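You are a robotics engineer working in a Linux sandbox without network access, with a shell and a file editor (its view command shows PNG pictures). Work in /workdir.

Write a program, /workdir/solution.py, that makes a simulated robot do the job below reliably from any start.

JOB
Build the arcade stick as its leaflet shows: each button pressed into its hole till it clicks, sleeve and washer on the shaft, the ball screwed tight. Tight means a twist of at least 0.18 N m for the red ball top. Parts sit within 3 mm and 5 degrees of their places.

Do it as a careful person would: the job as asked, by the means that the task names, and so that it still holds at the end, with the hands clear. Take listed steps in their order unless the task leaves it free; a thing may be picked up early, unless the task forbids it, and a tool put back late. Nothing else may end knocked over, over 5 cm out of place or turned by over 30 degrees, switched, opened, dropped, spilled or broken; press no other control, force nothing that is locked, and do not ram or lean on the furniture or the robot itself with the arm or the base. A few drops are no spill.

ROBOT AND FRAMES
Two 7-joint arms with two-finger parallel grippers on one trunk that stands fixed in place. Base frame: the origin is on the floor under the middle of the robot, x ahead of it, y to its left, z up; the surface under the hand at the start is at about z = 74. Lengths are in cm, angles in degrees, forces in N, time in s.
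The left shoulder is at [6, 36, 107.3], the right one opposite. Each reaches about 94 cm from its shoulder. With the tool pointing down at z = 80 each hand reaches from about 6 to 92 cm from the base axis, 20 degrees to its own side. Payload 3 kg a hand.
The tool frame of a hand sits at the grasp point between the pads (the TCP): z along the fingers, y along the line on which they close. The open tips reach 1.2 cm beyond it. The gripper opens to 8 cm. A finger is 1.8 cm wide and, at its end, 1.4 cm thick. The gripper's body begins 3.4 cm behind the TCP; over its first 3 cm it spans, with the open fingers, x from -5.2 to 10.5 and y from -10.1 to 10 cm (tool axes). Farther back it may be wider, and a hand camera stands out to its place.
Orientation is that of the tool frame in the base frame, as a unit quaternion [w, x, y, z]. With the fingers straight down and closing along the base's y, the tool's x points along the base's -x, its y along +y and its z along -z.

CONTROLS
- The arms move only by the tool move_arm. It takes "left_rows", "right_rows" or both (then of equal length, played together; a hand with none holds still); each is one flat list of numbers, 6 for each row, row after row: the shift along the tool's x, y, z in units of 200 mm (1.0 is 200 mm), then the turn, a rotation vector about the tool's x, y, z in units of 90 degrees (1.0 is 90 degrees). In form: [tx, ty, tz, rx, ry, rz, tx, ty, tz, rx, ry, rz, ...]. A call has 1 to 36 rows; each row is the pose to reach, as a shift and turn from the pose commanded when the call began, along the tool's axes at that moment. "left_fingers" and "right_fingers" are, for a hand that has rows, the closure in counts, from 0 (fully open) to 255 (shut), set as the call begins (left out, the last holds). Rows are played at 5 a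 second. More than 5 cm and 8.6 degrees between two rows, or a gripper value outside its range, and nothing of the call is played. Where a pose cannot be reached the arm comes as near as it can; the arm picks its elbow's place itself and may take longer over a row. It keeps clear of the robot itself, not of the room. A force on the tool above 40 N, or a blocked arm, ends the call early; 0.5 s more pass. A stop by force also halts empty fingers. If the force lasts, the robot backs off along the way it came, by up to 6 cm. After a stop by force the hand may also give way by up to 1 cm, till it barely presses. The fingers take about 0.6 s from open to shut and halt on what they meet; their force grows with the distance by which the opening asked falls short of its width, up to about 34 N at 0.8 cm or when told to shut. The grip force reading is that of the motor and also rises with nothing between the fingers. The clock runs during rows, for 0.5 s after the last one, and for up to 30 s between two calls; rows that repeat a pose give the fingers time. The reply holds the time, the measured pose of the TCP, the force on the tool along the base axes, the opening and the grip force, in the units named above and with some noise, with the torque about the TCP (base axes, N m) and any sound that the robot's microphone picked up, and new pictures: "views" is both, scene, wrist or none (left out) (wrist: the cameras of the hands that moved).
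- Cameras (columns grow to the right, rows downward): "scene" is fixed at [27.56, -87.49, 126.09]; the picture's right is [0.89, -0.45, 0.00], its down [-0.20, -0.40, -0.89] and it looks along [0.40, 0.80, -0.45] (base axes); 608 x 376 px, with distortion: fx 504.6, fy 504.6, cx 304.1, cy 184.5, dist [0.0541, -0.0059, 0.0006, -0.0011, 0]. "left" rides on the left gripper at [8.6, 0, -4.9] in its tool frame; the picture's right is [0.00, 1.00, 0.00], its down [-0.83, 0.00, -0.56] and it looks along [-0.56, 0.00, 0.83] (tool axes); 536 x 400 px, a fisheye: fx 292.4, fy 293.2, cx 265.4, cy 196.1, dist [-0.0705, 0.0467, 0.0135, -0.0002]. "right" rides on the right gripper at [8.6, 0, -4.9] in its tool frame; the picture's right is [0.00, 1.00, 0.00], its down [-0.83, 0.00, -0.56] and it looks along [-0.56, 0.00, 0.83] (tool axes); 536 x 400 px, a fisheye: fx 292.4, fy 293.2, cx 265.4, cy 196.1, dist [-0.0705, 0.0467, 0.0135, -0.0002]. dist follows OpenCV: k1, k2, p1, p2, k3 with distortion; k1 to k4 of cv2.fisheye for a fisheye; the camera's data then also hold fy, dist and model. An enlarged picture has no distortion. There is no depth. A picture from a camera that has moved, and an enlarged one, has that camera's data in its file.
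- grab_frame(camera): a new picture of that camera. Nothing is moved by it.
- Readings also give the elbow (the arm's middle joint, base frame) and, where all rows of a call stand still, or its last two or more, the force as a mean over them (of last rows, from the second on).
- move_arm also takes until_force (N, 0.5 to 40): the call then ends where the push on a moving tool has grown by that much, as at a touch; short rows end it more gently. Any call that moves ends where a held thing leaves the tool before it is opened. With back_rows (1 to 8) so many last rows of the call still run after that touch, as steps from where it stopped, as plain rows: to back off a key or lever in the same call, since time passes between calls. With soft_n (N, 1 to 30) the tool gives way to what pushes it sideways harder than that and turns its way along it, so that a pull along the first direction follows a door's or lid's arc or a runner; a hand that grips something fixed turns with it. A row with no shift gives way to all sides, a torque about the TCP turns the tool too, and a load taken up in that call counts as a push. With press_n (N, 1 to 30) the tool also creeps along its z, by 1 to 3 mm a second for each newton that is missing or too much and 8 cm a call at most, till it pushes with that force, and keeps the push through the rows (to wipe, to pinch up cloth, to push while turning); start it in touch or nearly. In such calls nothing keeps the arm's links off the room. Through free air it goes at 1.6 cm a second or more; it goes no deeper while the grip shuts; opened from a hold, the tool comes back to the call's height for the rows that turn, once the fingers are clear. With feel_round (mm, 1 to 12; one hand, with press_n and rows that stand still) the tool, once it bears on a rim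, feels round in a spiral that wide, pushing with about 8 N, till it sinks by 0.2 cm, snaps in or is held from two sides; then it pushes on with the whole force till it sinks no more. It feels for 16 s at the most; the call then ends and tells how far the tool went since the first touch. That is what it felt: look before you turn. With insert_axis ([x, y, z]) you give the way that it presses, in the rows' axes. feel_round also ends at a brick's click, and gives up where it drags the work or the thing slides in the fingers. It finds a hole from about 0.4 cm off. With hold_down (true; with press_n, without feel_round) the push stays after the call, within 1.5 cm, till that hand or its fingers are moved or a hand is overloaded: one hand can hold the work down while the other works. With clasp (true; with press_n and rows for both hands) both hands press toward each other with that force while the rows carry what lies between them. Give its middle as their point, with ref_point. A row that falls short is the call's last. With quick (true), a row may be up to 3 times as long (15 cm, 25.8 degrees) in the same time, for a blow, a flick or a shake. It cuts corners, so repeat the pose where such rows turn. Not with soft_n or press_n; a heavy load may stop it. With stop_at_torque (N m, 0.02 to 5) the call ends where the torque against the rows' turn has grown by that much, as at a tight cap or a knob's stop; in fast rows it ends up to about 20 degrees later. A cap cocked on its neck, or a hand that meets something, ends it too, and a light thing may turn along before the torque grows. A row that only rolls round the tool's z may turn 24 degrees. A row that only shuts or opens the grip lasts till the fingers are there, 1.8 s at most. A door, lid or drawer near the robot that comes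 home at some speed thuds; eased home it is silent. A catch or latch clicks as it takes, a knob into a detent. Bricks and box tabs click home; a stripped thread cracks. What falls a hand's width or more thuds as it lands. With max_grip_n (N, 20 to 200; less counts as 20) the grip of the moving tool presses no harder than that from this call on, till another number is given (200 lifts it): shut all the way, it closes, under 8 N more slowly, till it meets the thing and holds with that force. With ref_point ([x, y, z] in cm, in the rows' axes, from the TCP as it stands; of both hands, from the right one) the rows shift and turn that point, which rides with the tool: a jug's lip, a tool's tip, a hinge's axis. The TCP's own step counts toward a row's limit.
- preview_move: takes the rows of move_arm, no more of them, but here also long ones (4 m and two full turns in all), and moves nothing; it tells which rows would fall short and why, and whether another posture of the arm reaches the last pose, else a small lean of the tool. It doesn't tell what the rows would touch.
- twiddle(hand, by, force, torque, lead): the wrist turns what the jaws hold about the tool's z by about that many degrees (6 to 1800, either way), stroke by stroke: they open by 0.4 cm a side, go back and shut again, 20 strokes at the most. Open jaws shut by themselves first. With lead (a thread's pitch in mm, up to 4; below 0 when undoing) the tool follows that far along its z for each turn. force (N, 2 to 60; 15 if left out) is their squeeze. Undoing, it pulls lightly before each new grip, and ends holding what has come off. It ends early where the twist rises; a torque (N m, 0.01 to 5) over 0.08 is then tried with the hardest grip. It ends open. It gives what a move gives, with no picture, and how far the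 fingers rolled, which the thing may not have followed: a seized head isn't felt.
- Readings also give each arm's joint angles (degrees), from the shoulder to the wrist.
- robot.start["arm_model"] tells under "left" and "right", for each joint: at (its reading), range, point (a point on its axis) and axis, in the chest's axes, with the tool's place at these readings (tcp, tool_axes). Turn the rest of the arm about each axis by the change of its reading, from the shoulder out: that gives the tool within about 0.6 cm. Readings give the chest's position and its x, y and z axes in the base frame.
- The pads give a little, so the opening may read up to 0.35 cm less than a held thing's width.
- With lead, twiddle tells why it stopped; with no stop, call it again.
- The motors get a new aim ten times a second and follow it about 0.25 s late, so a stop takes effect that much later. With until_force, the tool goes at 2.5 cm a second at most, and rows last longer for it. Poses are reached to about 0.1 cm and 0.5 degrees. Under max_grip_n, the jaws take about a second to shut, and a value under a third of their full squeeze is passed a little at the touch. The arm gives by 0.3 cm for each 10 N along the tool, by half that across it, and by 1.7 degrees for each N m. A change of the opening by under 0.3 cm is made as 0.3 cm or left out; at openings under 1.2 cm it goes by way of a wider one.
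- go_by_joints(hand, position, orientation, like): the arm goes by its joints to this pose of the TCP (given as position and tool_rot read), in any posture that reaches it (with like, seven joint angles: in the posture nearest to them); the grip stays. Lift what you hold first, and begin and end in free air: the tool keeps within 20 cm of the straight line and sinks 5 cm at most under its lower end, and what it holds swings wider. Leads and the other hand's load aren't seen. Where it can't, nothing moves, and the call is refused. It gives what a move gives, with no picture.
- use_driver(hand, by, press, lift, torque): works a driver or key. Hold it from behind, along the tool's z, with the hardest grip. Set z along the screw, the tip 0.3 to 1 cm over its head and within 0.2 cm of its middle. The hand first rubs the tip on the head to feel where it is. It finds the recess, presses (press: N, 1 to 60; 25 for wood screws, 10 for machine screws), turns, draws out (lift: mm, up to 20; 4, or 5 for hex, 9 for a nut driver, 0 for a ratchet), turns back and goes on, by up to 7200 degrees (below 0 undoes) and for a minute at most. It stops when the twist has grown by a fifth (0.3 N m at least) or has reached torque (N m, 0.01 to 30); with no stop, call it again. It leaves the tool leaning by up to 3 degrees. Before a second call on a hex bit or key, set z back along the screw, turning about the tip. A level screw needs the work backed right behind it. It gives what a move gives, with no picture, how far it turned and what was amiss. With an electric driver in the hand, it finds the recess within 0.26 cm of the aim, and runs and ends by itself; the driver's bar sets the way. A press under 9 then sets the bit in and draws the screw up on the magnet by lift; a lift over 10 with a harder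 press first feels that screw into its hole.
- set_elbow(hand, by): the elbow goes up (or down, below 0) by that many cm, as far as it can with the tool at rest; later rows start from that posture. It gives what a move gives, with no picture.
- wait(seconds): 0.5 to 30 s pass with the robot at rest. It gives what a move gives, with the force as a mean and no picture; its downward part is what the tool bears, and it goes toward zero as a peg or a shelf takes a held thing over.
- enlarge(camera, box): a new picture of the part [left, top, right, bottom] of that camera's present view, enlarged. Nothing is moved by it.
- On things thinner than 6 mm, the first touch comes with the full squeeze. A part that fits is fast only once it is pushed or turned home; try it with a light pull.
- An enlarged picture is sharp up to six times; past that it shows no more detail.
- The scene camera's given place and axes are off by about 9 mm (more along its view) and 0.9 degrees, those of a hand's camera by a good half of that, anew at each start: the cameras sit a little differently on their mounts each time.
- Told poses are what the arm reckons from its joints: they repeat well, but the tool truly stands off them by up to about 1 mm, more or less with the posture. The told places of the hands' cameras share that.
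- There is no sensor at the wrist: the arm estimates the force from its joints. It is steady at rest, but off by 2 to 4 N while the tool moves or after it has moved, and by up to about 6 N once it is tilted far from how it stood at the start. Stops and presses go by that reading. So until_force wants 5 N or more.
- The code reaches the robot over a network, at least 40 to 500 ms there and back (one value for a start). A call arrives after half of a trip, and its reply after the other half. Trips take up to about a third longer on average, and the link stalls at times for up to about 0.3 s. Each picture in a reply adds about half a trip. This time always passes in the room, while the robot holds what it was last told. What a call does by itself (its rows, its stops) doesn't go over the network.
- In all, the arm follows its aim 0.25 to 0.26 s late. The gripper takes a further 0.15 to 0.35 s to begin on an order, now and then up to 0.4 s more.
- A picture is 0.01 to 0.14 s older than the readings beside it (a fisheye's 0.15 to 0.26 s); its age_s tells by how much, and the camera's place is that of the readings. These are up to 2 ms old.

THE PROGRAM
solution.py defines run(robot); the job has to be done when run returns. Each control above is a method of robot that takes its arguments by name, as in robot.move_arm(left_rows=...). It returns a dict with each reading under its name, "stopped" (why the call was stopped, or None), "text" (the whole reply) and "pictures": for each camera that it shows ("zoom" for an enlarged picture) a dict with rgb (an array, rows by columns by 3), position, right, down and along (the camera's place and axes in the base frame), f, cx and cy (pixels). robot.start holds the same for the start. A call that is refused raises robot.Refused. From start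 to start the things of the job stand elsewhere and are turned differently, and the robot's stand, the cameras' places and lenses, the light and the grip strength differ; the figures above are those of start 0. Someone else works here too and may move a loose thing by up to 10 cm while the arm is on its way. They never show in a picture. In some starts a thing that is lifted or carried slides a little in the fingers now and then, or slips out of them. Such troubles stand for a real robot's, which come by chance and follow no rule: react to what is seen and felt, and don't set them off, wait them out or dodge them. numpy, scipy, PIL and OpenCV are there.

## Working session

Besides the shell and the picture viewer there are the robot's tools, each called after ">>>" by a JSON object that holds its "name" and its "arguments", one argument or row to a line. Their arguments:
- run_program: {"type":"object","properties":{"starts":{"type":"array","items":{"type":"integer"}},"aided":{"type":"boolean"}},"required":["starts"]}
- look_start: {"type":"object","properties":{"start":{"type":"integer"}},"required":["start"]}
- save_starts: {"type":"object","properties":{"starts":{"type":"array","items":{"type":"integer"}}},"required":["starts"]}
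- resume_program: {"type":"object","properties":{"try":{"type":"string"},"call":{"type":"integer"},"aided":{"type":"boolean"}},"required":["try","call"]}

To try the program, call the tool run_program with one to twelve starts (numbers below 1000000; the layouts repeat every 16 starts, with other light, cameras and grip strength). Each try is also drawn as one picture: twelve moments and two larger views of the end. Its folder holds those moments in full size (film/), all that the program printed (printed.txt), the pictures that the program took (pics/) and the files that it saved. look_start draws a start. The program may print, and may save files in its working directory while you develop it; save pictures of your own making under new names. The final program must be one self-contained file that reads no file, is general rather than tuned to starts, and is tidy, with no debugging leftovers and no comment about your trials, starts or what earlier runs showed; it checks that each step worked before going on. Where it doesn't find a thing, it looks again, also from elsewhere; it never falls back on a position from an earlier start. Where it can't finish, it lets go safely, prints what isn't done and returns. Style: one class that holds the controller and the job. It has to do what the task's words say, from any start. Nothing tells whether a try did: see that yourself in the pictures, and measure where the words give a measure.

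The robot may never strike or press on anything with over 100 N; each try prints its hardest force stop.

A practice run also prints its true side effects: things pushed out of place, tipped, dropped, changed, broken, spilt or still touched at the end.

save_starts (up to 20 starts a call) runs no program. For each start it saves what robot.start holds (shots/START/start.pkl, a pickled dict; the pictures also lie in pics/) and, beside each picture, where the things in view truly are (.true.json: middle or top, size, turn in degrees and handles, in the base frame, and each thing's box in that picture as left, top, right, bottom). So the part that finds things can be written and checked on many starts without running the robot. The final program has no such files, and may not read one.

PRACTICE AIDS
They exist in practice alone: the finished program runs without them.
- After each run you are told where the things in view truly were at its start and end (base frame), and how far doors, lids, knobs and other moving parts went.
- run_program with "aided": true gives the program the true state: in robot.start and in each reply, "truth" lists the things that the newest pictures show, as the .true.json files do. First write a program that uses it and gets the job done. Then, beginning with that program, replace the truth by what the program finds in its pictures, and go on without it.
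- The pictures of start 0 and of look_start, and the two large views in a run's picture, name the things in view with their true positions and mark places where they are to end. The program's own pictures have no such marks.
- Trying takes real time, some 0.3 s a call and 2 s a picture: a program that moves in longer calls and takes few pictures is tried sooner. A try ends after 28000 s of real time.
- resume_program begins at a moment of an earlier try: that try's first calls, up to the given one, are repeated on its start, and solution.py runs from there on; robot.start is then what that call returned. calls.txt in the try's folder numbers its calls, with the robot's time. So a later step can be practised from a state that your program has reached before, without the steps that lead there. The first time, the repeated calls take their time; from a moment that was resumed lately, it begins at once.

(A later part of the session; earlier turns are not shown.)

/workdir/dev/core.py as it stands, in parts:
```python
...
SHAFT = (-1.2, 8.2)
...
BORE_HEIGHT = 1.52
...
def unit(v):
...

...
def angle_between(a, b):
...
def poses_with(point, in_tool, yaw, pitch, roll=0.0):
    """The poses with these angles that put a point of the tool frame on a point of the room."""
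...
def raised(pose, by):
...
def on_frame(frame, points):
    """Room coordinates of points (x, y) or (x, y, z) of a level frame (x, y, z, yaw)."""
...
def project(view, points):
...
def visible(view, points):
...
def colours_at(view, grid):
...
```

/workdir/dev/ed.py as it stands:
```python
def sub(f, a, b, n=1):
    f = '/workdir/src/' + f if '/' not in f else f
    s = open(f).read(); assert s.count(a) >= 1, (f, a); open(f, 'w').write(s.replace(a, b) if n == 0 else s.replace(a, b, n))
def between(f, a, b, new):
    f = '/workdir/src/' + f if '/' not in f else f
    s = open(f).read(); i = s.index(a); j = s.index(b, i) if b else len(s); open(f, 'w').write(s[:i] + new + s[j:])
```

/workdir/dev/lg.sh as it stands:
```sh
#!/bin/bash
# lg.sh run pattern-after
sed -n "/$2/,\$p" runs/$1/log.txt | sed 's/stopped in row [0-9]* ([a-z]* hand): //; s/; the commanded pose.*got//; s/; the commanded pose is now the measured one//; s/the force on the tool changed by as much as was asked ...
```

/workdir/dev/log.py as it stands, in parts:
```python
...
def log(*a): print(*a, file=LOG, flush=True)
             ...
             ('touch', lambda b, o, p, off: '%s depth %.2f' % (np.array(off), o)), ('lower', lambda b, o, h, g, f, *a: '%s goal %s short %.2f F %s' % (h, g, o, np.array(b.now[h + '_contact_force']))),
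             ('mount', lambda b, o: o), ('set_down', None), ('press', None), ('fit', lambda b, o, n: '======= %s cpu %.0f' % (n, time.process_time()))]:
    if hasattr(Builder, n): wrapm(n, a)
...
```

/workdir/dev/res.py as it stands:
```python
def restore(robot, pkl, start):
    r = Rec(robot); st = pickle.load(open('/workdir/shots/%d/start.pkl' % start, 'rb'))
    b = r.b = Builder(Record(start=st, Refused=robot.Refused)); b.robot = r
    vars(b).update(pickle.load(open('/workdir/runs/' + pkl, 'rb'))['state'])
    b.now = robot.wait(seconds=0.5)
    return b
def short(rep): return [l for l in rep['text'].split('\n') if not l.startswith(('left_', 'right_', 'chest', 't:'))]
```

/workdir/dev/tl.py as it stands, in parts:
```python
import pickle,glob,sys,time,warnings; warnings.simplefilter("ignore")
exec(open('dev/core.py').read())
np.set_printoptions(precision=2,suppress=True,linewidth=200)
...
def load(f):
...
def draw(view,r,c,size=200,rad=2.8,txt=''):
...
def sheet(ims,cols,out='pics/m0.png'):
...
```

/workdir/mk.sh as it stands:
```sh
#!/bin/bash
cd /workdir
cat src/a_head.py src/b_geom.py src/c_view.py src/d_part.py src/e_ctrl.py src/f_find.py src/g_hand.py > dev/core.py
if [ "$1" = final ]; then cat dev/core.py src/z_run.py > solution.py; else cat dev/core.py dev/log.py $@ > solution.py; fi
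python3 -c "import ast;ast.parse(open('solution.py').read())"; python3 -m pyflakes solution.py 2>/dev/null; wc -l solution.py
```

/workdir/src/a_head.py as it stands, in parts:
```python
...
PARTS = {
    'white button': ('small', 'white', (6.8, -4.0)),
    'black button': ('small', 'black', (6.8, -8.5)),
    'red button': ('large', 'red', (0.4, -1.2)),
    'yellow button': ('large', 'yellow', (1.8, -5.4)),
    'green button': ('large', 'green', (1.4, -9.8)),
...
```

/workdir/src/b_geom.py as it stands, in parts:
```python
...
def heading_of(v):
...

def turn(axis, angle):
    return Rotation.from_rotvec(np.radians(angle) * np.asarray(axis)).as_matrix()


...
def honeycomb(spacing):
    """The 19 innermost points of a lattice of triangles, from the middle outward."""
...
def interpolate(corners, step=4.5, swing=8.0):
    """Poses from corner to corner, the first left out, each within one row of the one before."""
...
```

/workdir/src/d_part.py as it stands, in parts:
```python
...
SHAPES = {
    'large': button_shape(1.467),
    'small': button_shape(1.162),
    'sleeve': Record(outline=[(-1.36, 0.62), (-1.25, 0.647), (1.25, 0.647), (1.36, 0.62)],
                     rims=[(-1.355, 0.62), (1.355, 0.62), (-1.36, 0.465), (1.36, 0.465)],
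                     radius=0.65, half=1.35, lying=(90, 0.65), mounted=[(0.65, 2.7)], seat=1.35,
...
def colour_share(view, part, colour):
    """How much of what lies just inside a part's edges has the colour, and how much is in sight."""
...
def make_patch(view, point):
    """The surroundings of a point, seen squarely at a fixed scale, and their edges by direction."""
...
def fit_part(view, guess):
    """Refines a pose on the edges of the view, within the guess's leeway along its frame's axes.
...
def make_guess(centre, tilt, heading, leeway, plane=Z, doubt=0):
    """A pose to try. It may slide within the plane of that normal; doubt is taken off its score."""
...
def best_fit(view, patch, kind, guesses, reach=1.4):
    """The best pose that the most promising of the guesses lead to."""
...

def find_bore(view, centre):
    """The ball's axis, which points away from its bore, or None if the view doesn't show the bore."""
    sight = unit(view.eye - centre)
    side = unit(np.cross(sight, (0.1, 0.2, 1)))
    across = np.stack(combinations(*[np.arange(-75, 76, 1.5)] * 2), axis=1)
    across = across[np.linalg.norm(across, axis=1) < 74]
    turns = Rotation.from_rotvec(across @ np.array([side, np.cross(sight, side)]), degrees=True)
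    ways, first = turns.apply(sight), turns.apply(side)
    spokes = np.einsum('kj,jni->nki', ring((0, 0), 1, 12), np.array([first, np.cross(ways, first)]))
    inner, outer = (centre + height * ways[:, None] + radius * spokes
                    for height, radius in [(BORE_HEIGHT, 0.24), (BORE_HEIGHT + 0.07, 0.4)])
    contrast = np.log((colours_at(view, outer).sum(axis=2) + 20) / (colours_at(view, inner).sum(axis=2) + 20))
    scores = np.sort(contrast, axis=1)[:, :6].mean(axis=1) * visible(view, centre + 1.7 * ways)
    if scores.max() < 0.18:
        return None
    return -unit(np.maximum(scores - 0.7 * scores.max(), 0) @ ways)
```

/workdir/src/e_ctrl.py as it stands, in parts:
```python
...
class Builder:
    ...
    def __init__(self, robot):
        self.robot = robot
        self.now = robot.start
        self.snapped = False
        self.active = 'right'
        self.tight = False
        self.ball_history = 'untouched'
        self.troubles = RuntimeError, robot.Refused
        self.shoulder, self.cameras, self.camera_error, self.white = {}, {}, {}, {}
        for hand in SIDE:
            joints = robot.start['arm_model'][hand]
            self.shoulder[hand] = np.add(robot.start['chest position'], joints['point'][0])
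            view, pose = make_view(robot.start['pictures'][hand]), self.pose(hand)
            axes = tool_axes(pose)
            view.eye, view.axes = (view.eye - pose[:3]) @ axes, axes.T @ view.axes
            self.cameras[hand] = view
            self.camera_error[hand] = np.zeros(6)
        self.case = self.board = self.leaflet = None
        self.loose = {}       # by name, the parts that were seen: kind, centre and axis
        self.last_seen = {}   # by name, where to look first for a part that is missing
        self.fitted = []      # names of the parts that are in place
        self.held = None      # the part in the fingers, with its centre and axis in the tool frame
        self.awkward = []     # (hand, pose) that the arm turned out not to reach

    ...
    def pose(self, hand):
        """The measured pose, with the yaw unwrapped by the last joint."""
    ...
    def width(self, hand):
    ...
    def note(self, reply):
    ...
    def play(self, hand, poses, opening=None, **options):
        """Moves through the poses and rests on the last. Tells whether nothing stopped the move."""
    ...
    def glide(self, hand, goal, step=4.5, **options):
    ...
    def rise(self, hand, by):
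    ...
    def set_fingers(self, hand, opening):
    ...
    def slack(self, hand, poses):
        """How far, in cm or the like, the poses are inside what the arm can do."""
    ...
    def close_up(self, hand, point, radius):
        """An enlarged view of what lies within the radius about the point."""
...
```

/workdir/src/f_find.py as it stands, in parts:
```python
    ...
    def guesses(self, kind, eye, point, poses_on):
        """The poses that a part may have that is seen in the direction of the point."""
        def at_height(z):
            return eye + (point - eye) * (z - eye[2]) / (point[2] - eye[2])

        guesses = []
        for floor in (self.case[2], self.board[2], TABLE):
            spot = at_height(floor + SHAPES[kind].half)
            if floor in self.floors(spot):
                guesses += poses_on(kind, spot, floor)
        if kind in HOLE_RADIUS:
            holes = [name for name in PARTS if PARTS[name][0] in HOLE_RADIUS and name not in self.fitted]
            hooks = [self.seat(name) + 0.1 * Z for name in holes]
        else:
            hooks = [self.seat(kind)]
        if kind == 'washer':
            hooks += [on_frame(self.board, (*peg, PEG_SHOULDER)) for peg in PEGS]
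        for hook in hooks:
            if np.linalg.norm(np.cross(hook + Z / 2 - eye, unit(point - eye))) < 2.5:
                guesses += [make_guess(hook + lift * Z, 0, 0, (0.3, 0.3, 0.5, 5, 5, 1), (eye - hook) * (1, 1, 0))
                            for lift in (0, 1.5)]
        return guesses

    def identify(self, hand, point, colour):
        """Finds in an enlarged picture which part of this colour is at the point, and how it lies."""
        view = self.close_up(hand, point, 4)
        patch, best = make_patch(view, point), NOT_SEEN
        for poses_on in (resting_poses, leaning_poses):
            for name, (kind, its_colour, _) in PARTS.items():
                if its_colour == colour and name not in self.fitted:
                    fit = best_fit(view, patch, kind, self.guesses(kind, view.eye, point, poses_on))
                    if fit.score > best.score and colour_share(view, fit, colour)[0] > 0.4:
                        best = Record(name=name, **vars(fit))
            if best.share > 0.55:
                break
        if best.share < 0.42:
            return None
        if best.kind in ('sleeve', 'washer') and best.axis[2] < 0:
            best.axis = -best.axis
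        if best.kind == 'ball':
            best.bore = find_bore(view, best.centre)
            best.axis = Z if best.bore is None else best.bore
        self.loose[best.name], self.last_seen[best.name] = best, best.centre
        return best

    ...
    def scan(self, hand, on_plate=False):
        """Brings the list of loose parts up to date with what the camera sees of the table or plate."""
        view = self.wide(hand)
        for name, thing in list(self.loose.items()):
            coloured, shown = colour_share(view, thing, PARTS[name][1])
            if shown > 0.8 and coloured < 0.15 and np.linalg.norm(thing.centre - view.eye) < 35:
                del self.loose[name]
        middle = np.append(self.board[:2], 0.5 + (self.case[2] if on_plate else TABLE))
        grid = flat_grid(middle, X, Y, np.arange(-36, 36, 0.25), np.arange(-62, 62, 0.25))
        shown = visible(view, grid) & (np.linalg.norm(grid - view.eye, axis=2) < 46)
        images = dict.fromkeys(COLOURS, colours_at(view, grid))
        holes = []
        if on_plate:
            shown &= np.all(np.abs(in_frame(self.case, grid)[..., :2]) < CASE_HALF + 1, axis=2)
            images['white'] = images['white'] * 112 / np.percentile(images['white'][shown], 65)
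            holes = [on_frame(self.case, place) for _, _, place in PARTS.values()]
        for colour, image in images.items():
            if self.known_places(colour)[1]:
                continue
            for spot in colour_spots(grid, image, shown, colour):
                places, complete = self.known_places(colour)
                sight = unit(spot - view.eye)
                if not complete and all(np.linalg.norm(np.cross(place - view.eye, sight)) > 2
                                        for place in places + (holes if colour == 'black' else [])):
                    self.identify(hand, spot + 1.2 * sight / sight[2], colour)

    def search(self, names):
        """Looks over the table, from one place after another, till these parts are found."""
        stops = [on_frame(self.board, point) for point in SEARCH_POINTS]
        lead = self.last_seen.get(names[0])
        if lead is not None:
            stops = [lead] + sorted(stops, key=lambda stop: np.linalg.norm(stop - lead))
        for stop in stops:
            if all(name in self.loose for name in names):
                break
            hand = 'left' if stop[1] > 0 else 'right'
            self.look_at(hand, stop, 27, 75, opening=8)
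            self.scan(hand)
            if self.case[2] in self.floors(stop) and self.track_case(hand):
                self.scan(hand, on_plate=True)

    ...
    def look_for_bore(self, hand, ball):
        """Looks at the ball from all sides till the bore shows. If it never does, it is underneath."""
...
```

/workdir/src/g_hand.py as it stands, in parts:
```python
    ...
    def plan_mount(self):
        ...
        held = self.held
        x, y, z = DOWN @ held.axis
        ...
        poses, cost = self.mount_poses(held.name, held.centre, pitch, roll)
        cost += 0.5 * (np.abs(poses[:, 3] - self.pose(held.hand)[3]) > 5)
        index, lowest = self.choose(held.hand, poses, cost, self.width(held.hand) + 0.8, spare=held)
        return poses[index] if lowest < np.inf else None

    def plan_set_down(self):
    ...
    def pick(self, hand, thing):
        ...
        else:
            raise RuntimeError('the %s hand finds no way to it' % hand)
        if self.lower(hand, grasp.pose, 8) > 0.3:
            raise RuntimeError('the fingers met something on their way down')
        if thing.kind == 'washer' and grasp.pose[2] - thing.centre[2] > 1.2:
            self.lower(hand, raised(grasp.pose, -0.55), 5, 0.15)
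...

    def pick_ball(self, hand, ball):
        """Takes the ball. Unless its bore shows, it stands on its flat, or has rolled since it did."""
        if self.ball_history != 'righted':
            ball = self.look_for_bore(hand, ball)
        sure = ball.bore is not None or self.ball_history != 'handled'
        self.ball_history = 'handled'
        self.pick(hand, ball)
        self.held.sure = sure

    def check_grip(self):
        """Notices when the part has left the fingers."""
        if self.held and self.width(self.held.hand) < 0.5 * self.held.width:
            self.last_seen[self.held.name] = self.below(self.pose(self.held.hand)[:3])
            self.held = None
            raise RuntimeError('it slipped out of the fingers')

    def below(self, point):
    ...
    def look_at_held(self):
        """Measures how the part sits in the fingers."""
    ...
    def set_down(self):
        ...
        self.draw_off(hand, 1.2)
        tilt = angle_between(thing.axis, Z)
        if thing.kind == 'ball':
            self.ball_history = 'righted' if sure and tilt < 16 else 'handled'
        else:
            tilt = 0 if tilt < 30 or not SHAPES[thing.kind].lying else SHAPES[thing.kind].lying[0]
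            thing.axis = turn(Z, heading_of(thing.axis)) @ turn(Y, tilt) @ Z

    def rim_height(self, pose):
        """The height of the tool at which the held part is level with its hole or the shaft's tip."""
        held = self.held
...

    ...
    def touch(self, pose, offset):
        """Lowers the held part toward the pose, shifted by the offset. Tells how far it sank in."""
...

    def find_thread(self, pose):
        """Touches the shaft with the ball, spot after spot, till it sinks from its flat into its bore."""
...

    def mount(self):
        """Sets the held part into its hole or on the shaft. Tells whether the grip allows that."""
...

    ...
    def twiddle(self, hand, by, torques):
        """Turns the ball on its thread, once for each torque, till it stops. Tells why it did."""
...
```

```bash
cd /workdir && dev/lg.sh 021_start19 "======= washer" 120 | grep -v "lower left\|lower right" | cut -c1-150; for s in 21 26 28 29; do echo $s; sed -n '/======= washer/,$p' runs/021_start$s/log.txt | grep "touch\|show_bore\|set_down" | cut -c1-140; done
```

```text
560 #334 p87 fit ======= washer cpu 53
565 #338 p89 identify ball [53.14 27.48 75.64] share 0.93 score 34 tilt 104 hd 12 ERR [-0.16 -0.02 -0.06] tilt 104/103
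579 #343 p89 pick left [  53.26   27.48   79.08 -168.47  -10.14   -0.1 ] ball sure True c [-0.05 -0.    0.56] a [ 1.   -0.    0.07] w 3.25 ERR [-0.08 
579 #343 p89 mount False
584 #346 p90 look_at_held ball sure True c [-0.13 -0.07  0.5 ] a [ 1.   -0.    0.07] w 3.25 ERR [-0.16 -0.15 -0.15] tilt 44/42
593 #351 p90 set_down 
600 #355 p92 identify ball [50.72 -1.8  75.62] share 0.93 score 34 tilt 0 hd 0 ERR [-0.18 -0.   -0.08] tilt 0/55
605 #358 p93 identify ball [50.73 -1.78 75.62] share 0.92 score 33 tilt 0 hd 0 ERR [-0.17  0.02 -0.08] tilt 0/55
609 #361 p94 identify ball [50.75 -1.78 75.63] share 0.92 score 33 tilt 0 hd 0 ERR [-0.15  0.02 -0.07] tilt 0/55
614 #364 p95 identify ball [50.73 -1.82 75.67] share 0.93 score 33 tilt 0 hd 0 ERR [-0.17 -0.02 -0.03] tilt 0/55
619 #367 p96 identify ball [50.69 -1.83 75.65] share 0.94 score 34 tilt 0 hd 0 ERR [-0.21 -0.03 -0.05] tilt 0/55
629 #372 p96 pick left [  50.71   -1.87   79.16 -180.23   -0.11    0.23] ball sure True c [-0.05 -0.    0.46] a [-0.  0. -1.] w 3.30 ERR [-0.14 -0.07 
640 #377 p97 show_bore ball sure True c [-0.05 -0.    0.46] a [-0.1  -0.82 -0.57] w 3.30 ERR [-0.02 -0.12  0.09] tilt 75/75
645 #379 p97 mount False
651 #382 p98 look_at_held ball sure True c [ 0.09 -0.03  0.49] a [-0.1  -0.82 -0.57] w 3.33 ERR [-0.06  0.06 -0.06] tilt 55/55
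660 #387 p98 set_down 
665 #391 p100 identify ball [50.82  1.72 75.63] share 0.93 score 33 tilt 0 hd 0 ERR [-0.18  0.02 -0.07] tilt 0/56
669 #394 p101 identify ball [50.81  1.74 75.66] share 0.92 score 33 tilt 0 hd 0 ERR [-0.19  0.04 -0.04] tilt 0/56
673 #397 p102 identify ball [50.86  1.75 75.65] share 0.94 score 34 tilt 0 hd 0 ERR [-0.14  0.05 -0.05] tilt 0/56
683 #401 p103 identify ball [50.85  1.8  75.62] share 0.92 score 33 tilt 0 hd 0 ERR [-0.15  0.1  -0.08] tilt 0/56
688 #404 p104 identify ball [50.86  1.78 75.63] share 0.93 score 34 tilt 0 hd 0 ERR [-0.14  0.08 -0.07] tilt 0/56
697 #409 p104 pick left [50.89  1.82 79.14 -0.    0.23  0.  ] ball sure True c [ 0.02 -0.    0.54] a [ 0.  0. -1.] w 3.33 ERR [-0.03  0.02 -0.1 ] tilt
707 #414 p105 show_bore ball sure True c [ 0.02 -0.    0.54] a [-0.72  0.66 -0.21] w 3.30 ERR [-0.1   0.16 -0.02] tilt 129/82
712 #416 p105 mount False
722 #420 p106 look_at_held ball sure True c [ 0.01 -0.05  0.79] a [-0.72  0.66 -0.21] w 3.30 ERR [-0.16 -0.02 -0.07] tilt 60/60
731 #425 p106 set_down 
741 #431 p108 identify ball [51.28  1.89 75.62] share 0.92 score 33 tilt 0 hd 0 ERR [-0.02 -0.01 -0.08] tilt 0/55
745 #434 p109 identify ball [51.28  1.93 75.64] share 0.90 score 32 tilt 0 hd 0 ERR [-0.02  0.03 -0.06] tilt 0/55
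749 #437 p110 identify ball [51.26  1.8  75.67] share 0.91 score 32 tilt 0 hd 0 ERR [-0.04 -0.1  -0.03] tilt 0/55
758 #440 p111 identify ball [51.39  1.82 75.68] share 0.92 score 33 tilt 0 hd 0 ERR [ 0.09 -0.08 -0.02] tilt 0/55
762 #443 p112 identify ball [51.4   1.85 75.7 ] share 0.90 score 32 tilt 0 hd 0 ERR [ 0.1  -0.05 -0.  ] tilt 0/55
772 #448 p112 pick right [51.41  1.87 78.85 -0.11 -0.   -0.11] ball sure True c [-0.01  0.    0.18] a [-0. -0. -1.] w 3.33 ERR [ 0.12 -0.03 -0.03] til
782 #453 p113 show_bore ball sure True c [-0.01  0.    0.18] a [ 0.46  0.78 -0.43] w 3.33 ERR [-0.05 -0.07 -0.16] tilt 56/57
786 #455 p113 mount False
791 #458 p114 look_at_held ball sure True c [0.05 0.06 0.2 ] a [ 0.46  0.78 -0.43] w 3.33 ERR [ 0.07  0.02 -0.02] tilt 53/46
800 #463 p114 set_down 
812 #469 p116 identify ball [50.72  2.08 75.6 ] share 0.92 score 33 tilt 0 hd 0 ERR [-0.18 -0.02 -0.1 ] tilt 0/55
817 #472 p117 identify ball [50.75  2.12 75.6 ] share 0.88 score 31 tilt 0 hd 0 ERR [-0.15  0.02 -0.1 ] tilt 0/55
821 #475 p118 identify ball [50.78  2.06 75.65] share 0.92 score 33 tilt 0 hd 0 ERR [-0.12 -0.04 -0.05] tilt 0/55
826 #478 p119 identify ball [50.75  2.02 75.64] share 0.93 score 34 tilt 0 hd 0 ERR [-0.15 -0.08 -0.06] tilt 0/55
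831 #481 p120 identify ball [50.72  2.01 75.65] share 0.94 score 34 tilt 0 hd 0 ERR [-0.18 -0.09 -0.05] tilt 0/55
841 #486 p120 pick left [  50.78    1.92   79.11 -179.66   -0.23    0.11] ball sure True c [-0.11 -0.    0.5 ] a [-0.  0. -1.] w 3.30 ERR [-0.13  0.02
855 #491 p121 show_bore ball sure True c [-0.11 -0.    0.5 ] a [ 0.72 -0.55 -0.43] w 3.30 ERR [-0.07 -0.11  0.11] tilt 125/84
   preview: right hand would fall short: row 8, 9, 10, 11, 12, 13, 14, 15, 16, 17 (row 8: joint 5, 6 at its end (1 is at the shoulder); short by 3.3 c
   preview: right hand would fall short: row 8, 9, 10, 11, 12, 13, 14, 15, 16, 17 (row 8: joint 5, 6 at its end (1 is at the shoulder); short by 3.3 c
   preview: right hand would fall short: row 8, 9, 10, 11, 12, 13, 14, 15, 16, 17 (row 8: joint 5, 6 at its end (1 is at the shoulder); short by 4.3 c
863 #496 p121 mount False
869 #499 p122 look_at_held ball sure True c [-0.1  -0.01  0.41] a [ 0.72 -0.55 -0.43] w 3.30 ERR [-0.16 -0.1  -0.08] tilt 38/62
878 #504 p122 set_down 
883 #508 p124 identify ball [51.73  1.74 75.65] share 0.96 score 35 tilt 0 hd 0 ERR [-0.17 -0.06 -0.05] tilt 0/55
887 #511 p125 identify ball [51.75  1.78 75.66] share 0.94 score 34 tilt 0 hd 0 ERR [-0.15 -0.02 -0.04] tilt 0/55
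892 #514 p126 identify ball [51.68  1.74 75.62] share 0.91 score 32 tilt 0 hd 0 ERR [-0.22 -0.06 -0.08] tilt 0/55
902 #518 p127 identify ball [51.74  1.78 75.61] share 0.92 score 33 tilt 0 hd 0 ERR [-0.16 -0.02 -0.09] tilt 0/55
906 #521 p128 identify ball [51.78  1.77 75.62] share 0.92 score 33 tilt 0 hd 0 ERR [-0.12 -0.03 -0.08] tilt 0/55
916 #526 p128 pick left [51.84  1.74 79.13  0.11 -0.11  0.11] ball sure True c [ 0.01 -0.    0.47] a [-0.  0. -1.] w 3.30 ERR [-0.07 -0.06 -0.14] tilt
928 #531 p129 show_bore ball sure True c [ 0.01 -0.    0.47] a [-0.81  0.42 -0.4 ] w 3.30 ERR [ 0.02 -0.04  0.02] tilt 132/60
935 #533 p129 mount False
943 #536 p130 look_at_held ball sure True c [ 0.01 -0.05  0.44] a [-0.81  0.42 -0.4 ] w 3.30 ERR [-0.11 -0.06 -0.03] tilt 37/72
952 #541 p130 set_down 
956 #545 p132 identify ball [51.06  1.89 75.65] share 0.90 score 32 tilt 0 hd 0 ERR [-0.14 -0.01 -0.05] tilt 0/80
960 #548 p133 identify ball [51.04  1.93 75.65] share 0.85 score 29 tilt 0 hd 0 ERR [-0.16  0.03 -0.05] tilt 0/80
964 #551 p134 identify ball [50.98  1.8  75.65] share 0.91 score 32 tilt 0 hd 0 ERR [-0.22 -0.1  -0.05] tilt 0/80
970 #554 p135 identify ball [50.99  1.92 75.67] share 0.92 score 33 tilt 0 hd 0 ERR [-0.21  0.02 -0.03] tilt 0/80
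979 #558 p136 identify ball [51.04  1.96 75.66] share 0.93 score 33 tilt 80 hd 39 ERR [-0.16  0.06 -0.04] tilt 80/80
990 #563 p136 pick left [51.3   2.17 79.04 38.74 39.62  0.06] ball sure True c [0.05 0.   0.52] a [-0.65 -0.   -0.76] w 3.25 ERR [-0.09 -0.06 -0.03] t
990 #563 p136 mount False
996 #566 p137 look_at_held ball sure True c [ 0.08 -0.05  0.47] a [-0.65 -0.   -0.76] w 3.25 ERR [-0.11  0.01 -0.08] tilt 5/6
1004 #571 p137 set_down 
1008 #575 p139 identify ball [50.8   1.97 75.6 ] share 0.94 score 34 tilt 0 hd 0 ERR [-0.1  -0.03 -0.1 ] tilt 0/0
1018 #580 p139 pick left [ 50.86   1.98  79.1  -59.75  -0.11  -0.2 ] ball sure True c [ 0.06 -0.    0.47] a [-0. -0. -1.] w 3.33 ERR [-0.07  0.03 -0.0
1022 #583 p140 track_case True [71.92  5.99 80.17  0.52] ERR [-0.08 -0.01]
1024 #586 p141 look_at_held ball sure True c [-0.02 -0.07  0.45] a [-0. -0. -1.] w 3.33 ERR [-0.06 -0.02 -0.05] tilt 0/1
1029 #588 p141 touch [0.45 0.  ] depth -0.03
1032 #590 p141 touch [0. 0.] depth 0.33
1032 #590 p141 mount True
   #591 twiddle None [70.71 14.19 85.39] [0.03 0.09 0.15]
   #592 twiddle None [70.69 14.21 85.27] [ 0.14  0.17 -0.05]
   #593 twiddle the twist at the wrist rose to the torque asked for [70.65 14.28 85.38] [ 0.02  0.04 -0.08]
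1207 #595 p141 screw True
1210 #599 p143 identify ball [70.58 14.22 84.44] share 0.93 score 34 tilt 0 hd 0 ERR [-0.12 -0.08 -0.16] tilt 0/0
1210 #599 p143 fit ======= ball cpu 70
21
627 #391 p97 set_down 
674 #417 p104 show_bore ball sure True c [0.01 0.   0.51] a [ 0.02 -0.04 -1.  ] w 3.26 ERR [ 0.01 -0.11  0.01] tilt 73/74
690 #427 p106 touch [0.45 0.  ] depth -0.04
694 #429 p106 touch [0. 0.] depth 0.34
26
687 #388 p98 set_down 
713 #405 p102 touch [0.45 0.  ] depth -0.04
717 #407 p102 touch [0. 0.] depth 0.34
28
519 #381 p98 touch [0.45 0.  ] depth -0.12
522 #383 p98 touch [0. 0.] depth 0.29
29
558 #395 p104 touch [0.45 0.  ] depth -0.10
561 #397 p104 touch [0. 0.] depth 0.28
```

```bash
cd /workdir && python3 - <<'EOF'
exec(open('/workdir/dev/tl.py').read())
ims=[]
for f in ['021_start19/p097','021_start19/p105','021_start19/p113','021_start19/p121','021_start19/p129','021_start21/p104','021_start20/p099','021_start20/p102']:
    d,b,v=load(glob.glob('runs/%s_*.pkl'%f)[0])
    c=np.array(d['T']['ball']['centre']) if 'start20' not in f else np.array([60.8,4.8,81.6])
    ims.append(draw(v,None,c,240,3.2,f[4:]))
sheet(ims,4)
EOF
```

```text
(no output)
```

View /workdir/pics/m0.png

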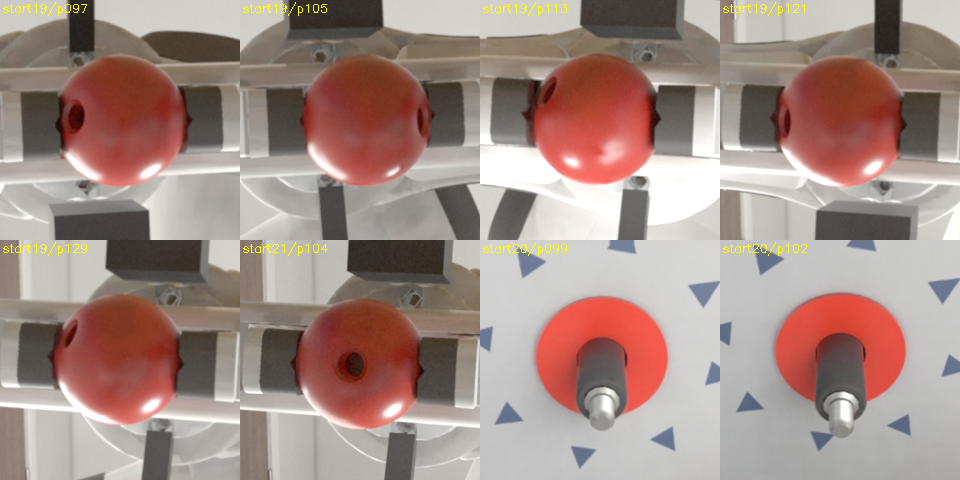

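```bash
cd /workdir && python3 - <<'EOF'
exec(open('dev/ed.py').read())
between('d_part.py', "    inner, outer = (centre + height", "    return -unit(np.maximum(scores", '''    inner, outer = (colours_at(view, centre + height * ways[:, None] + radius * spokes)
                    for height, radius in [(BORE_HEIGHT, 0.22), (BORE_HEIGHT + 0.07, 0.4)])
    darker, greyer = (np.log((np.maximum(outer @ mix, 0) + 10) / (np.maximum(inner @ mix, 0) + 10))
                      for mix in [(1, 0.5, 0.5), (1, -1, 0)])
    scores = np.sort(np.minimum(darker, greyer), axis=1)[:, :8].mean(axis=1)
    scores *= visible(view, centre + 1.7 * ways)
    if scores.max() < BORE_CONTRAST:
        return None
''')
sub('d_part.py', "def find_bore(", "BORE_CONTRAST = 0.18\n\n\ndef find_bore(")
EOF
./mk.sh; cat > dev/t_ball.py <<'EOF'
exec(open('dev/tl.py').read())
import re
src=open('dev/core.py').read(); i=src.index('def find_bore('); j=src.index('# ---',i)
exec(src[i:j].replace("if scores.max() < BORE_CONTRAST","globals()['SC']=scores.max()\n    if scores.max()<=0"))
out=[]
for r in sys.argv[1:]:
  for f in sorted(glob.glob('runs/%s/p*_z.pkl'%r)):
    if 'held' in f: continue
    d,b,v=load(f)
    if 'ball' not in d['T']: continue
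    c=np.array(d['T']['ball']['centre']); px=project(v,c)
    if np.abs(px/np.array(v.image.shape[1::-1])-0.5).max()>0.15 or len(b.fitted)<10: continue
    fit=best_fit(v,make_patch(v,c),'ball',[make_guess(c-0.1*Z,0,0,(.3,.3,.1,1,1,1),c-v.eye)])
    if fit.share<0.4: print('nofit',f); continue
    a=find_bore(v,fit.centre)
    out.append((SC,f[5:].split('_z')[0],-1 if a is None else angle_between(a,Z),d['T']['ball']['tilt'],-1 if a is None else angle_between(-a,v.eye-c)))
out.sort(reverse=True)
print(len(out))
for o in out[:32]: print('%.2f %s %.0f/%.0f off %.0f'%o)
EOF
python3 dev/t_ball.py '021_*' '014_*' '013_*'
```

```text
1666 solution.py
145
0.84 014_start24/p097_identify 152/154 off 5
0.76 021_start21/p104_show_bore 73/74 off 7
0.64 014_start24/p150_show_bore 72/71 off 32
0.64 014_start2/p109_show_bore 61/60 off 31
0.61 014_start24/p178_show_bore 61/60 off 30
0.59 014_start24/p142_show_bore 67/66 off 37
0.56 014_start24/p134_show_bore 97/97 off 50
0.56 014_start22/p094_show_bore 61/60 off 33
0.56 014_start24/p174_show_bore 114/115 off 25
0.52 014_start24/p158_show_bore 66/66 off 51
0.50 021_start19/p097_show_bore 75/75 off 47
0.50 021_start21/p096_identify 104/103 off 36
0.40 021_start19/p089_identify 105/103 off 41
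0.30 021_start19/p136_identify 80/80 off 54
0.19 021_start19/p121_show_bore 85/84 off 71
0.15 021_start19/p105_show_bore 86/82 off 69
0.15 021_start26/p097_identify 75/80 off 73
0.14 021_start19/p129_show_bore 62/60 off 70
0.11 021_start19/p113_show_bore 57/57 off 71
0.05 014_start24/p110_show_bore 73/78 off 73
0.02 014_start24/p126_show_bore 100/70 off 31
0.02 014_start24/p118_show_bore 97/6 off 32
0.02 021_start19/p092_identify 143/55 off 59
0.02 014_start24/p098_show_bore 101/60 off 11
0.01 021_start19/p116_identify 149/55 off 62
0.01 014_start24/p102_show_bore 51/179 off 59
0.01 014_start24/p137_identify 128/35 off 72
0.01 021_start19/p103_identify 127/56 off 62
0.01 014_start24/p148_identify 128/35 off 58
0.00 021_start21/p103_identify 131/0 off 4
0.00 021_start29/p101_identify 165/0 off 61
0.00 021_start19/p135_identify 141/80 off 59
```

```bash
cd /workdir && sed -i 's/^BORE_CONTRAST = 0.18/BORE_CONTRAST = 0.08/' src/d_part.py && sed -n '374,381p' runs/021_start20/calls.txt | cut -c1-200; cat > dev/x.py <<'EOF'
def run(robot):
    b = restore(robot, '021_start20/p097_look_at_held_z.pkl', 20); h = 'left'
    def ball():
        t = [t for t in robot.grab_frame(camera=h)['truth'] if 'ball' in t['name']]; return t and (t[0]['centre'], t[0]['tilt'], t[0].get('turn'))
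    def F(): return np.array(b.now[h + '_contact_force'])
    log(b.pose(h), F(), ball(), [l for l in b.now['text'].split('\n') if 'allow' in l])
    for i in range(6):
        rep = b.note(robot.twiddle(hand=h, by=140, force=20, torque=0.28, lead=1.0)); log('tw', short(rep), b.pose(h), b.width(h), F(), ball())
        robot.enlarge(camera=h, box=[190, 10, 340, 160])
        if rep['stopped']: break
EOF
./mk.sh dev/res.py dev/x.py
```

```text
374 519.7 s move_arm
375 521.5 s move_arm
376 522.8 s move_arm
377 524.7 s move_arm
378 548.5 s twiddle
379 550.5 s move_arm
380 552.1 s move_arm
381 552.5 s preview_move
1683 solution.py
```

>>> {"name": "resume_program", "arguments": {
  "try": "runs/021_start20",
  "call": 377,
  "aided": true
}}

```text
start 20: the program ran to its end; ended at 625 s after 20 calls; force stops 0; side effects: none; picture: runs/022_start20/film.png
truly, at the start (base frame, cm): shaft sleeve middle [74.9, 9.1, 75.4], turned 30.0 degrees; red dust washer middle [61.5, 24.0, 76.5], turned -90.0 degrees; red arcade button middle [48.5, -32.2, 75.3], turned 16.0 degrees; yellow arcade button middle [67.3, -29.5, 76.5], turned -153.0 degrees; green arcade button middle [59.7, -40.7, 75.3], turned 6.0 degrees; blue arcade button middle [77.6, -35.2, 75.3], turned 98.0 degrees; orange arcade button middle [70.7, -39.9, 75.6], turned 167.0 degrees; purple arcade button middle [53.9, -40.9, 75.3], turned 133.0 degrees; white arcade button middle [45.2, 16.1, 75.3], turned 99.0 degrees; black arcade button middle [55.8, 18.9, 76.5], turned -150.0 degrees; red ball top middle [69.7, 23.9, 76.9], turned 60.0 degrees; arcade stick case middle [62.0, -4.0, 79.5], turned -90.0 degrees; arcade stick board middle [62.0, -4.0, 75.4], turned -90.0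 degrees
truly, at the end (base frame, cm): shaft sleeve middle [60.8, 4.3, 81.6], turned 32.0 degrees; red dust washer middle [60.8, 4.2, 80.3], turned -87.0 degrees; red arcade button middle [62.4, -5.1, 79.7], turned 12.0 degrees; yellow arcade button middle [63.8, -9.3, 79.7], turned -142.0 degrees; green arcade button middle [63.5, -13.7, 79.7], turned -54.0 degrees; blue arcade button middle [57.6, -4.6, 79.7], turned 99.0 degrees; orange arcade button middle [59.0, -8.7, 79.7], turned -80.0 degrees; purple arcade button middle [58.6, -13.1, 79.7], turned -176.0 degrees; white arcade button middle [68.8, -7.9, 79.7], turned 99.0 degrees; black arcade button middle [68.8, -12.4, 79.7], turned -150.0 degrees; red ball top middle [60.8, 4.3, 85.0], turned -64.0 degrees; arcade stick case middle [62.0, -3.9, 79.5], turned -90.0 degrees; arcade stick board middle [62.0, -4.0, 75.4], turned -90.0 degrees; arcade stick leaflet middle [91.3, -5.0, 87.3], turned -90.0 degrees
```

```bash
cd /workdir && cut -c1-250 runs/022_start20/log.txt; tail -n 3 runs/022_start20/printed.txt
```

```text
[60.94  4.28 85.72 39.99 -0.22 -0.08] [ 0.4 -0.2  0.8] ([60.8, 4.2, 85.4], 0, None) []
tw ['fingers rolled: 140.0', 'strokes: 2'] [ 60.92   4.31  85.69 -99.66   0.09   0.07] 5.05 [2.3 1.5 0.8] ([60.8, 4.2, 85.2], 0, None)
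tw ['fingers rolled: 140.0', 'strokes: 2'] [  60.86    4.3    85.67 -240.      0.21    0.14] 5.08 [ 0.6  0.2 -1. ] ([60.8, 4.2, 85.1], 0, None)
tw ['fingers rolled: 140.0', 'strokes: 3'] [  60.84    4.33   85.59 -200.28    0.04    0.23] 5.08 [2.2 0.8 0. ] ([60.8, 4.2, 85.1], 0, None)
tw ['fingers rolled: 140.0', 'strokes: 2'] [  60.8     4.35   85.51 -220.39   -0.07    0.15] 5.07 [1.4 1.5 1. ] ([60.8, 4.2, 85.1], 0, None)
tw ['fingers rolled: 140.0', 'strokes: 2'] [  60.83    4.28   85.49 -240.1    -0.31   -0.08] 5.08 [2.3 1.8 0.3] ([60.8, 4.3, 85.0], 0, None)
tw ['fingers rolled: 140.0', 'strokes: 3'] [  60.8     4.32   85.44 -200.17   -0.48   -0.73] 5.08 [ 1.2  0.9 -0.3] ([60.8, 4.3, 85.0], 0, None)
```

```bash
cd /workdir && cat > dev/x.py <<'EOF'
def run(robot):
    b = restore(robot, '021_start20/p097_look_at_held_z.pkl', 20); h = 'left'
    def ball():
        t = [t for t in robot.grab_frame(camera=h)['truth'] if 'ball' in t['name']]; return t and (t[0]['centre'], t[0]['tilt'])
    def F(): return np.array(b.now[h + '_contact_force'])
    def held_turn(by):
        p = b.pose(h); q = p + (0, 0, 0, by, 0, 0)
        b.play(h, np.linspace(p, q, int(abs(by) / 12) + 2)[1:], press_n=4); log('turned', by, b.pose(h), F(), ball())
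        p = b.pose(h); ok = not b.glide(h, raised(p, 0.9), 0.1, until_force=9); log('pull', ok, b.pose(h)[2] - p[2], F(), ball())
        return ok
    def undo():
        for _ in range(3):
            b.note(robot.twiddle(hand=h, by=-1080, force=20, torque=0.6, lead=-1.0))
            if b.width(h) < 3.6: break
        log('undone', b.now['stopped'], b.pose(h), ball())
        b.set_fingers(h, 0); b.rise(h, 1)
    by = -150
    for yaw, nxt in [(100, -150), (0, -150), (-80, -60), (50, -30), (-30, -150), (None, 0)]:
        if held_turn(by): undo()
        if yaw is None: break
        by = nxt
        b.glide(h, b.pose(h) * (1, 1, 1, 0, 0, 0) + (0, 0, 0, yaw, 0, 0))
        b.look_at_held()
        pose = poses_with(on_frame(b.case, (*SHAFT, 4.4)), b.held.centre, float(yaw), 0)[0]
        log('found', b.find_thread(pose))
EOF
./mk.sh dev/res.py dev/x.py
```

```text
1698 solution.py
```

>>> {"name": "resume_program", "arguments": {
  "try": "runs/021_start20",
  "call": 377,
  "aided": true
}}

```text
start 20: the program ran to its end; ended at 722 s after 91 calls; force stops 0; side effects: stick ball is still touched; picture: runs/023_start20/film.png
truly, at the start (base frame, cm): shaft sleeve middle [74.9, 9.1, 75.4], turned 30.0 degrees; red dust washer middle [61.5, 24.0, 76.5], turned -90.0 degrees; red arcade button middle [48.5, -32.2, 75.3], turned 16.0 degrees; yellow arcade button middle [67.3, -29.5, 76.5], turned -153.0 degrees; green arcade button middle [59.7, -40.7, 75.3], turned 6.0 degrees; blue arcade button middle [77.6, -35.2, 75.3], turned 98.0 degrees; orange arcade button middle [70.7, -39.9, 75.6], turned 167.0 degrees; purple arcade button middle [53.9, -40.9, 75.3], turned 133.0 degrees; white arcade button middle [45.2, 16.1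, 75.3], turned 99.0 degrees; black arcade button middle [55.8, 18.9, 76.5], turned -150.0 degrees; red ball top middle [69.7, 23.9, 76.9], turned 60.0 degrees; arcade stick case middle [62.0, -4.0, 79.5], turned -90.0 degrees; arcade stick board middle [62.0, -4.0, 75.4], turned -90.0 degrees
truly, at the end (base frame, cm): shaft sleeve middle [60.7, 4.3, 81.6], turned 32.0 degrees; red dust washer middle [60.7, 4.2, 80.3], turned -87.0 degrees; red arcade button middle [62.4, -5.1, 79.7], turned 12.0 degrees; yellow arcade button middle [63.8, -9.3, 79.7], turned -142.0 degrees; green arcade button middle [63.5, -13.7, 79.7], turned -54.0 degrees; blue arcade button middle [57.6, -4.5, 79.7], turned 99.0 degrees; orange arcade button middle [59.0, -8.7, 79.7], turned -80.0 degrees; purple arcade button middle [58.7, -13.1, 79.7], turned -176.0 degrees; white arcade button middle [68.8, -7.8, 79.7], turned 99.0 degrees; black arcade button middle [68.9, -12.3, 79.7], turned -149.0 degrees; red ball top middle [60.8, 4.3, 86.7], turned 115.0 degrees; arcade stick case middle [62.0, -3.9, 79.5], turned -90.0 degrees; arcade stick board middle [62.1, -4.0, 75.4], turned -90.0 degrees; arcade stick leaflet middle [91.3, -5.0, 87.3], turned -90.0 degrees
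```

```bash
cd /workdir && dev/lg.sh 023_start20 "turned" 90 | grep -v "lower left" | cut -c1-150; tail -n 3 runs/023_start20/printed.txt
```

```text
turned -150 [  60.78    4.23   85.46 -110.36   -0.38   -0.26] [-2.8  2.6  3.5] ([60.8, 4.2, 85.1], 0)
pull True 0.0 [-4.3  1.4 -1.1] ([60.8, 4.2, 85.1], 0)
undone it has come off its thread and is still held [ 60.93   4.42  86.1  100.3    0.29   0.35] ([60.9, 4.2, 85.8], 1)
544 #6 p0 look_at_held ball sure True c [ 0.12 -0.01  0.46] a [-0.  0. -1.] w 3.28 ERR [ 0.04  0.12 -0.15] tilt 0/1
548 #8 p0 touch [0.45 0.  ] depth 0.03
551 #10 p0 touch [0. 0.] depth 0.34
found True
turned -150 [ 60.92   4.28  85.43 -50.05   0.15   0.06] [-0.1 -2.2  3.8] ([60.8, 4.2, 85.1], 0)
pull True 0.009999999999990905 [ 1.5 -3.5  0.8] ([60.8, 4.3, 85.1], 0)
undone it has come off its thread and is still held [ 60.82   4.48  85.99 100.14  -0.32  -0.03] ([60.8, 4.3, 85.7], 0)
572 #16 p1 look_at_held ball sure True c [-0.02 -0.04  0.41] a [-0.  0. -1.] w 3.28 ERR [ 0.08  0.08 -0.13] tilt 0/0
575 #18 p1 touch [0.45 0.  ] depth -0.03
578 #20 p1 touch [0. 0.] depth 0.35
found True
turned -150 [  60.76    4.27   85.44 -150.45   -0.16   -0.28] [-5.6  1.   4.3] ([60.8, 4.3, 85.1], 0)
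pull True 0.0 [-1.9 -0.5  0.7] ([60.8, 4.3, 85.1], 0)
undone it has come off its thread and is still held [ 60.89   4.37  85.93 100.14  -0.01   0.16] ([60.9, 4.3, 85.6], 1)
616 #26 p2 look_at_held ball sure True c [-0.17  0.06  0.41] a [-0.  0. -1.] w 3.28 ERR [ 0.08 -0.08 -0.13] tilt 0/0
620 #28 p2 touch [0.45 0.  ] depth -0.05
623 #30 p2 touch [0. 0.] depth 0.34
found True
turned -60 [  60.81    4.37   85.47 -140.12    0.03    0.25] [-0.8  1.3  4.2] ([60.8, 4.3, 85.2], 0)
pull True 0.0 [-0.1  0.2 -0.4] ([60.8, 4.3, 85.2], 0)
undone it has come off its thread and is still held [ 60.76   4.3   86.07 100.23   0.41  -0.04] ([60.7, 4.3, 85.8], 1)
641 #36 p3 look_at_held ball sure True c [-0.17 -0.05  0.4 ] a [-0.  0. -1.] w 3.25 ERR [ 0.1   0.11 -0.15] tilt 0/1
645 #38 p3 touch [0.45 0.  ] depth 0.01
648 #40 p3 touch [0. 0.] depth 0.19
652 #42 p3 touch [-0.09 -0.15] depth 0.02
655 #44 p3 touch [ 0.09 -0.15] depth 0.01
658 #46 p3 touch [-0.09  0.15] depth 0.40
found True
turned -30 [60.66  4.35 85.43 19.45  0.11  0.02] [-0.1  1.6  3.2] ([60.7, 4.3, 85.2], 0)
pull True 0.0 [-0.6  1.  -0.1] ([60.7, 4.3, 85.2], 0)
undone it has come off its thread and is still held [60.75  4.39 85.91 99.82 -0.35  0.3 ] ([60.7, 4.2, 85.3], 0)
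688 #52 p4 look_at_held ball sure True c [-0.03 -0.03  0.69] a [-0.  0. -1.] w 3.26 ERR [ 0.15  0.06 -0.11] tilt 0/0
691 #54 p4 touch [0.45 0.  ] depth -0.10
694 #56 p4 touch [0. 0.] depth 0.08
697 #58 p4 touch [-0.09 -0.15] depth -0.08
700 #60 p4 touch [ 0.09 -0.15] depth -0.00
704 #62 p4 touch [-0.09  0.15] depth 0.28
found True
turned -150 [  60.72    4.4    85.81 -180.     -0.34    0.  ] [-4.9 -0.2  2.8] ([60.7, 4.3, 85.1], 0)
pull True 0.0 [-2.2 -0.9  0.5] ([60.7, 4.3, 85.1], 0)
undone it has come off its thread and is still held [60.79  4.44 86.37 99.82 -0.09  0.07] ([60.8, 4.3, 85.7], 0)
```

```bash
cd /workdir && python3 - <<'EOF'
exec(open('dev/ed.py').read())
G='g_hand.py'
between(G, "    def find_thread(self", "    def mount(self", '''    def catch_thread(self):
        """Gives the held ball a quarter turn under a light push. Tells whether it then resists a pull."""
        hand = self.held.hand
        start = self.pose(hand)
        self.play(hand, interpolate([start, start - QUARTER_TURN]), press_n=4)
        self.glide(hand, raised(self.pose(hand), 0.9), 0.1, until_force=9)
        self.check_grip()
        return self.pose(hand)[2] < start[2] + 0.25

    def find_thread(self, pose):
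        """Touches the shaft with the ball, spot after spot, till it sinks from its flat into its bore."""
        flat = self.touch(pose, (0.45, 0))
        for offset in honeycomb(0.17):
            depth = self.touch(pose, offset)
            flat = min(flat, depth)
            if depth > flat + SHAPES['ball'].taken and self.catch_thread():
                return True
        return False

''')
sub('a_head.py', "YAWS = ", "QUARTER_TURN = np.array([0, 0, 0, 90, 0, 0])\nYAWS = ")
sub(G, "        cost += 0.5 * (np.abs(poses[:, 3] - self.pose(held.hand)[3]) > 5)\n", '''        cost += 0.5 * (np.abs(poses[:, 3] - self.pose(held.hand)[3]) > 5)
        if held.kind == 'ball':
            cost += 20 * (self.slack(held.hand, poses - 1.2 * QUARTER_TURN) < 0)
''')
between(G, "    def pick_ball(self", "    def check_grip", '''    def pick_ball(self, hand, ball):
        """Takes the ball. Where its bore doesn't show, it goes by how far the ball has rolled."""
        laid, self.laid_ball = self.laid_ball, None
        rolled = None
        if laid and np.linalg.norm(ball.centre - laid.centre) < 2.5:
            way = np.cross(Z, ball.centre - laid.centre) / SHAPES['ball'].radius
            rolled = Rotation.from_rotvec(way).apply(laid.axis)
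        if rolled is None or angle_between(rolled, Z) > 65:
            ball = self.look_for_bore(hand, ball)
        reckoned = ball.bore is None and rolled is not None and angle_between(rolled, Z) > 20
        if reckoned:
            ball.axis = rolled
        self.pick(hand, ball)
        self.held.sure = not reckoned

''')
between(G, "        tilt = angle_between(thing.axis, Z)\n        if thing.kind == 'ball':", "    def rim_height", '''        if thing.kind == 'ball':
            self.laid_ball = thing if sure else None
        else:
            lying = SHAPES[thing.kind].lying
            tilt = lying[0] if lying and angle_between(thing.axis, Z) > 30 else 0
            thing.axis = turn(Z, heading_of(thing.axis)) @ turn(Y, tilt) @ Z

''')
sub('e_ctrl.py', "        self.ball_history = 'untouched'\n", "        self.laid_ball = None\n")
sub(G, '''            raise RuntimeError('the %s hand finds no way to it' % hand)
''', '''            raise RuntimeError('the %s hand finds no way to it' % hand)
        if self.has_moved(hand, thing):
            raise RuntimeError('it has been moved')
''')
F='f_find.py'
sub(F, "        if best.share < 0.42:\n", "        if best.share < 0.42 or self.is_mistaken(view, best, colour):\n")
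sub(F, "    def identify(self", '''    def is_mistaken(self, view, fit, colour):
        """Whether a part of that colour that is in place already explains the picture better."""
        for name in self.fitted:
            seat = self.seat(name)
            if PARTS[name][1] == colour and off_line(seat, view.eye, fit.centre) < 1.2:
                seated = Record(kind=PARTS[name][0], **vars(make_guess(seat, 0, 0, (0.2, 0.2, 0.1, 1, 1, 1))))
                if fit_part(view, seated).score > fit.score:
                    return True
        return False

    def has_moved(self, hand, thing):
        """Whether the camera shows that a part has left the place where it was seen."""
        view = self.close_up(hand, thing.centre, 4)
        guess = make_guess(thing.centre, angle_between(thing.axis, Z), heading_of(thing.axis),
                           (0.3, 0.3, 0.1, 1, 1, 3))
        fit = best_fit(view, make_patch(view, thing.centre), thing.kind, [guess])
        if fit.share > 0.5:
            return np.linalg.norm(fit.centre - thing.centre) > 0.5
        coloured, shown = colour_share(view, thing, PARTS[thing.name][1])
        return shown > 0.5 and coloured < 0.3

    def identify(self''')
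sub(F, "np.linalg.norm(np.cross(hook + Z / 2 - eye, unit(point - eye))) < 2.5", "off_line(hook + Z / 2, eye, point) < 2.5")
between(F, "                sight = unit(spot - view.eye)\n                if not complete", "    def search(self", '''                places += holes if colour == 'black' else []
                if not complete and all(off_line(place, view.eye, spot) > 2 for place in places):
                    sight = spot - view.eye
                    self.identify(hand, spot + 1.2 * sight / sight[2], colour)

''')
sub('b_geom.py', "def turn(axis", '''def off_line(point, start, through):
    """The distance of a point from the line that runs from start through another point."""
    return np.linalg.norm(np.cross(point - start, unit(through - start)))


def turn(axis''')
sub('dev/log.py', "('mount', lambda", "('has_moved', lambda b, o, *a: o), ('catch_thread', lambda b, o: o), ('mount', lambda")
EOF
./mk.sh; python3 - <<'EOF'
exec(open('/workdir/dev/tl.py').read())
for f,pt in [('021_start20/p099',None),('021_start20/p102',None),('021_start19/p143',None),('014_start22/p098',None)]:
    d,b,v=load(glob.glob('runs/%s_*.pkl'%f)[0]); b.close_up=lambda *a:v
    r=b.identify(d['hand'],d['args'][1],'red'); print(f,r and (r.name,r.share))
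EOF
```

```text
1712 solution.py
021_start20/p099 None
021_start20/p102 None
021_start19/p143 ('ball', np.float64(0.9349820039910467))
014_start22/p098 ('ball', np.float64(0.9293562991216303))
```

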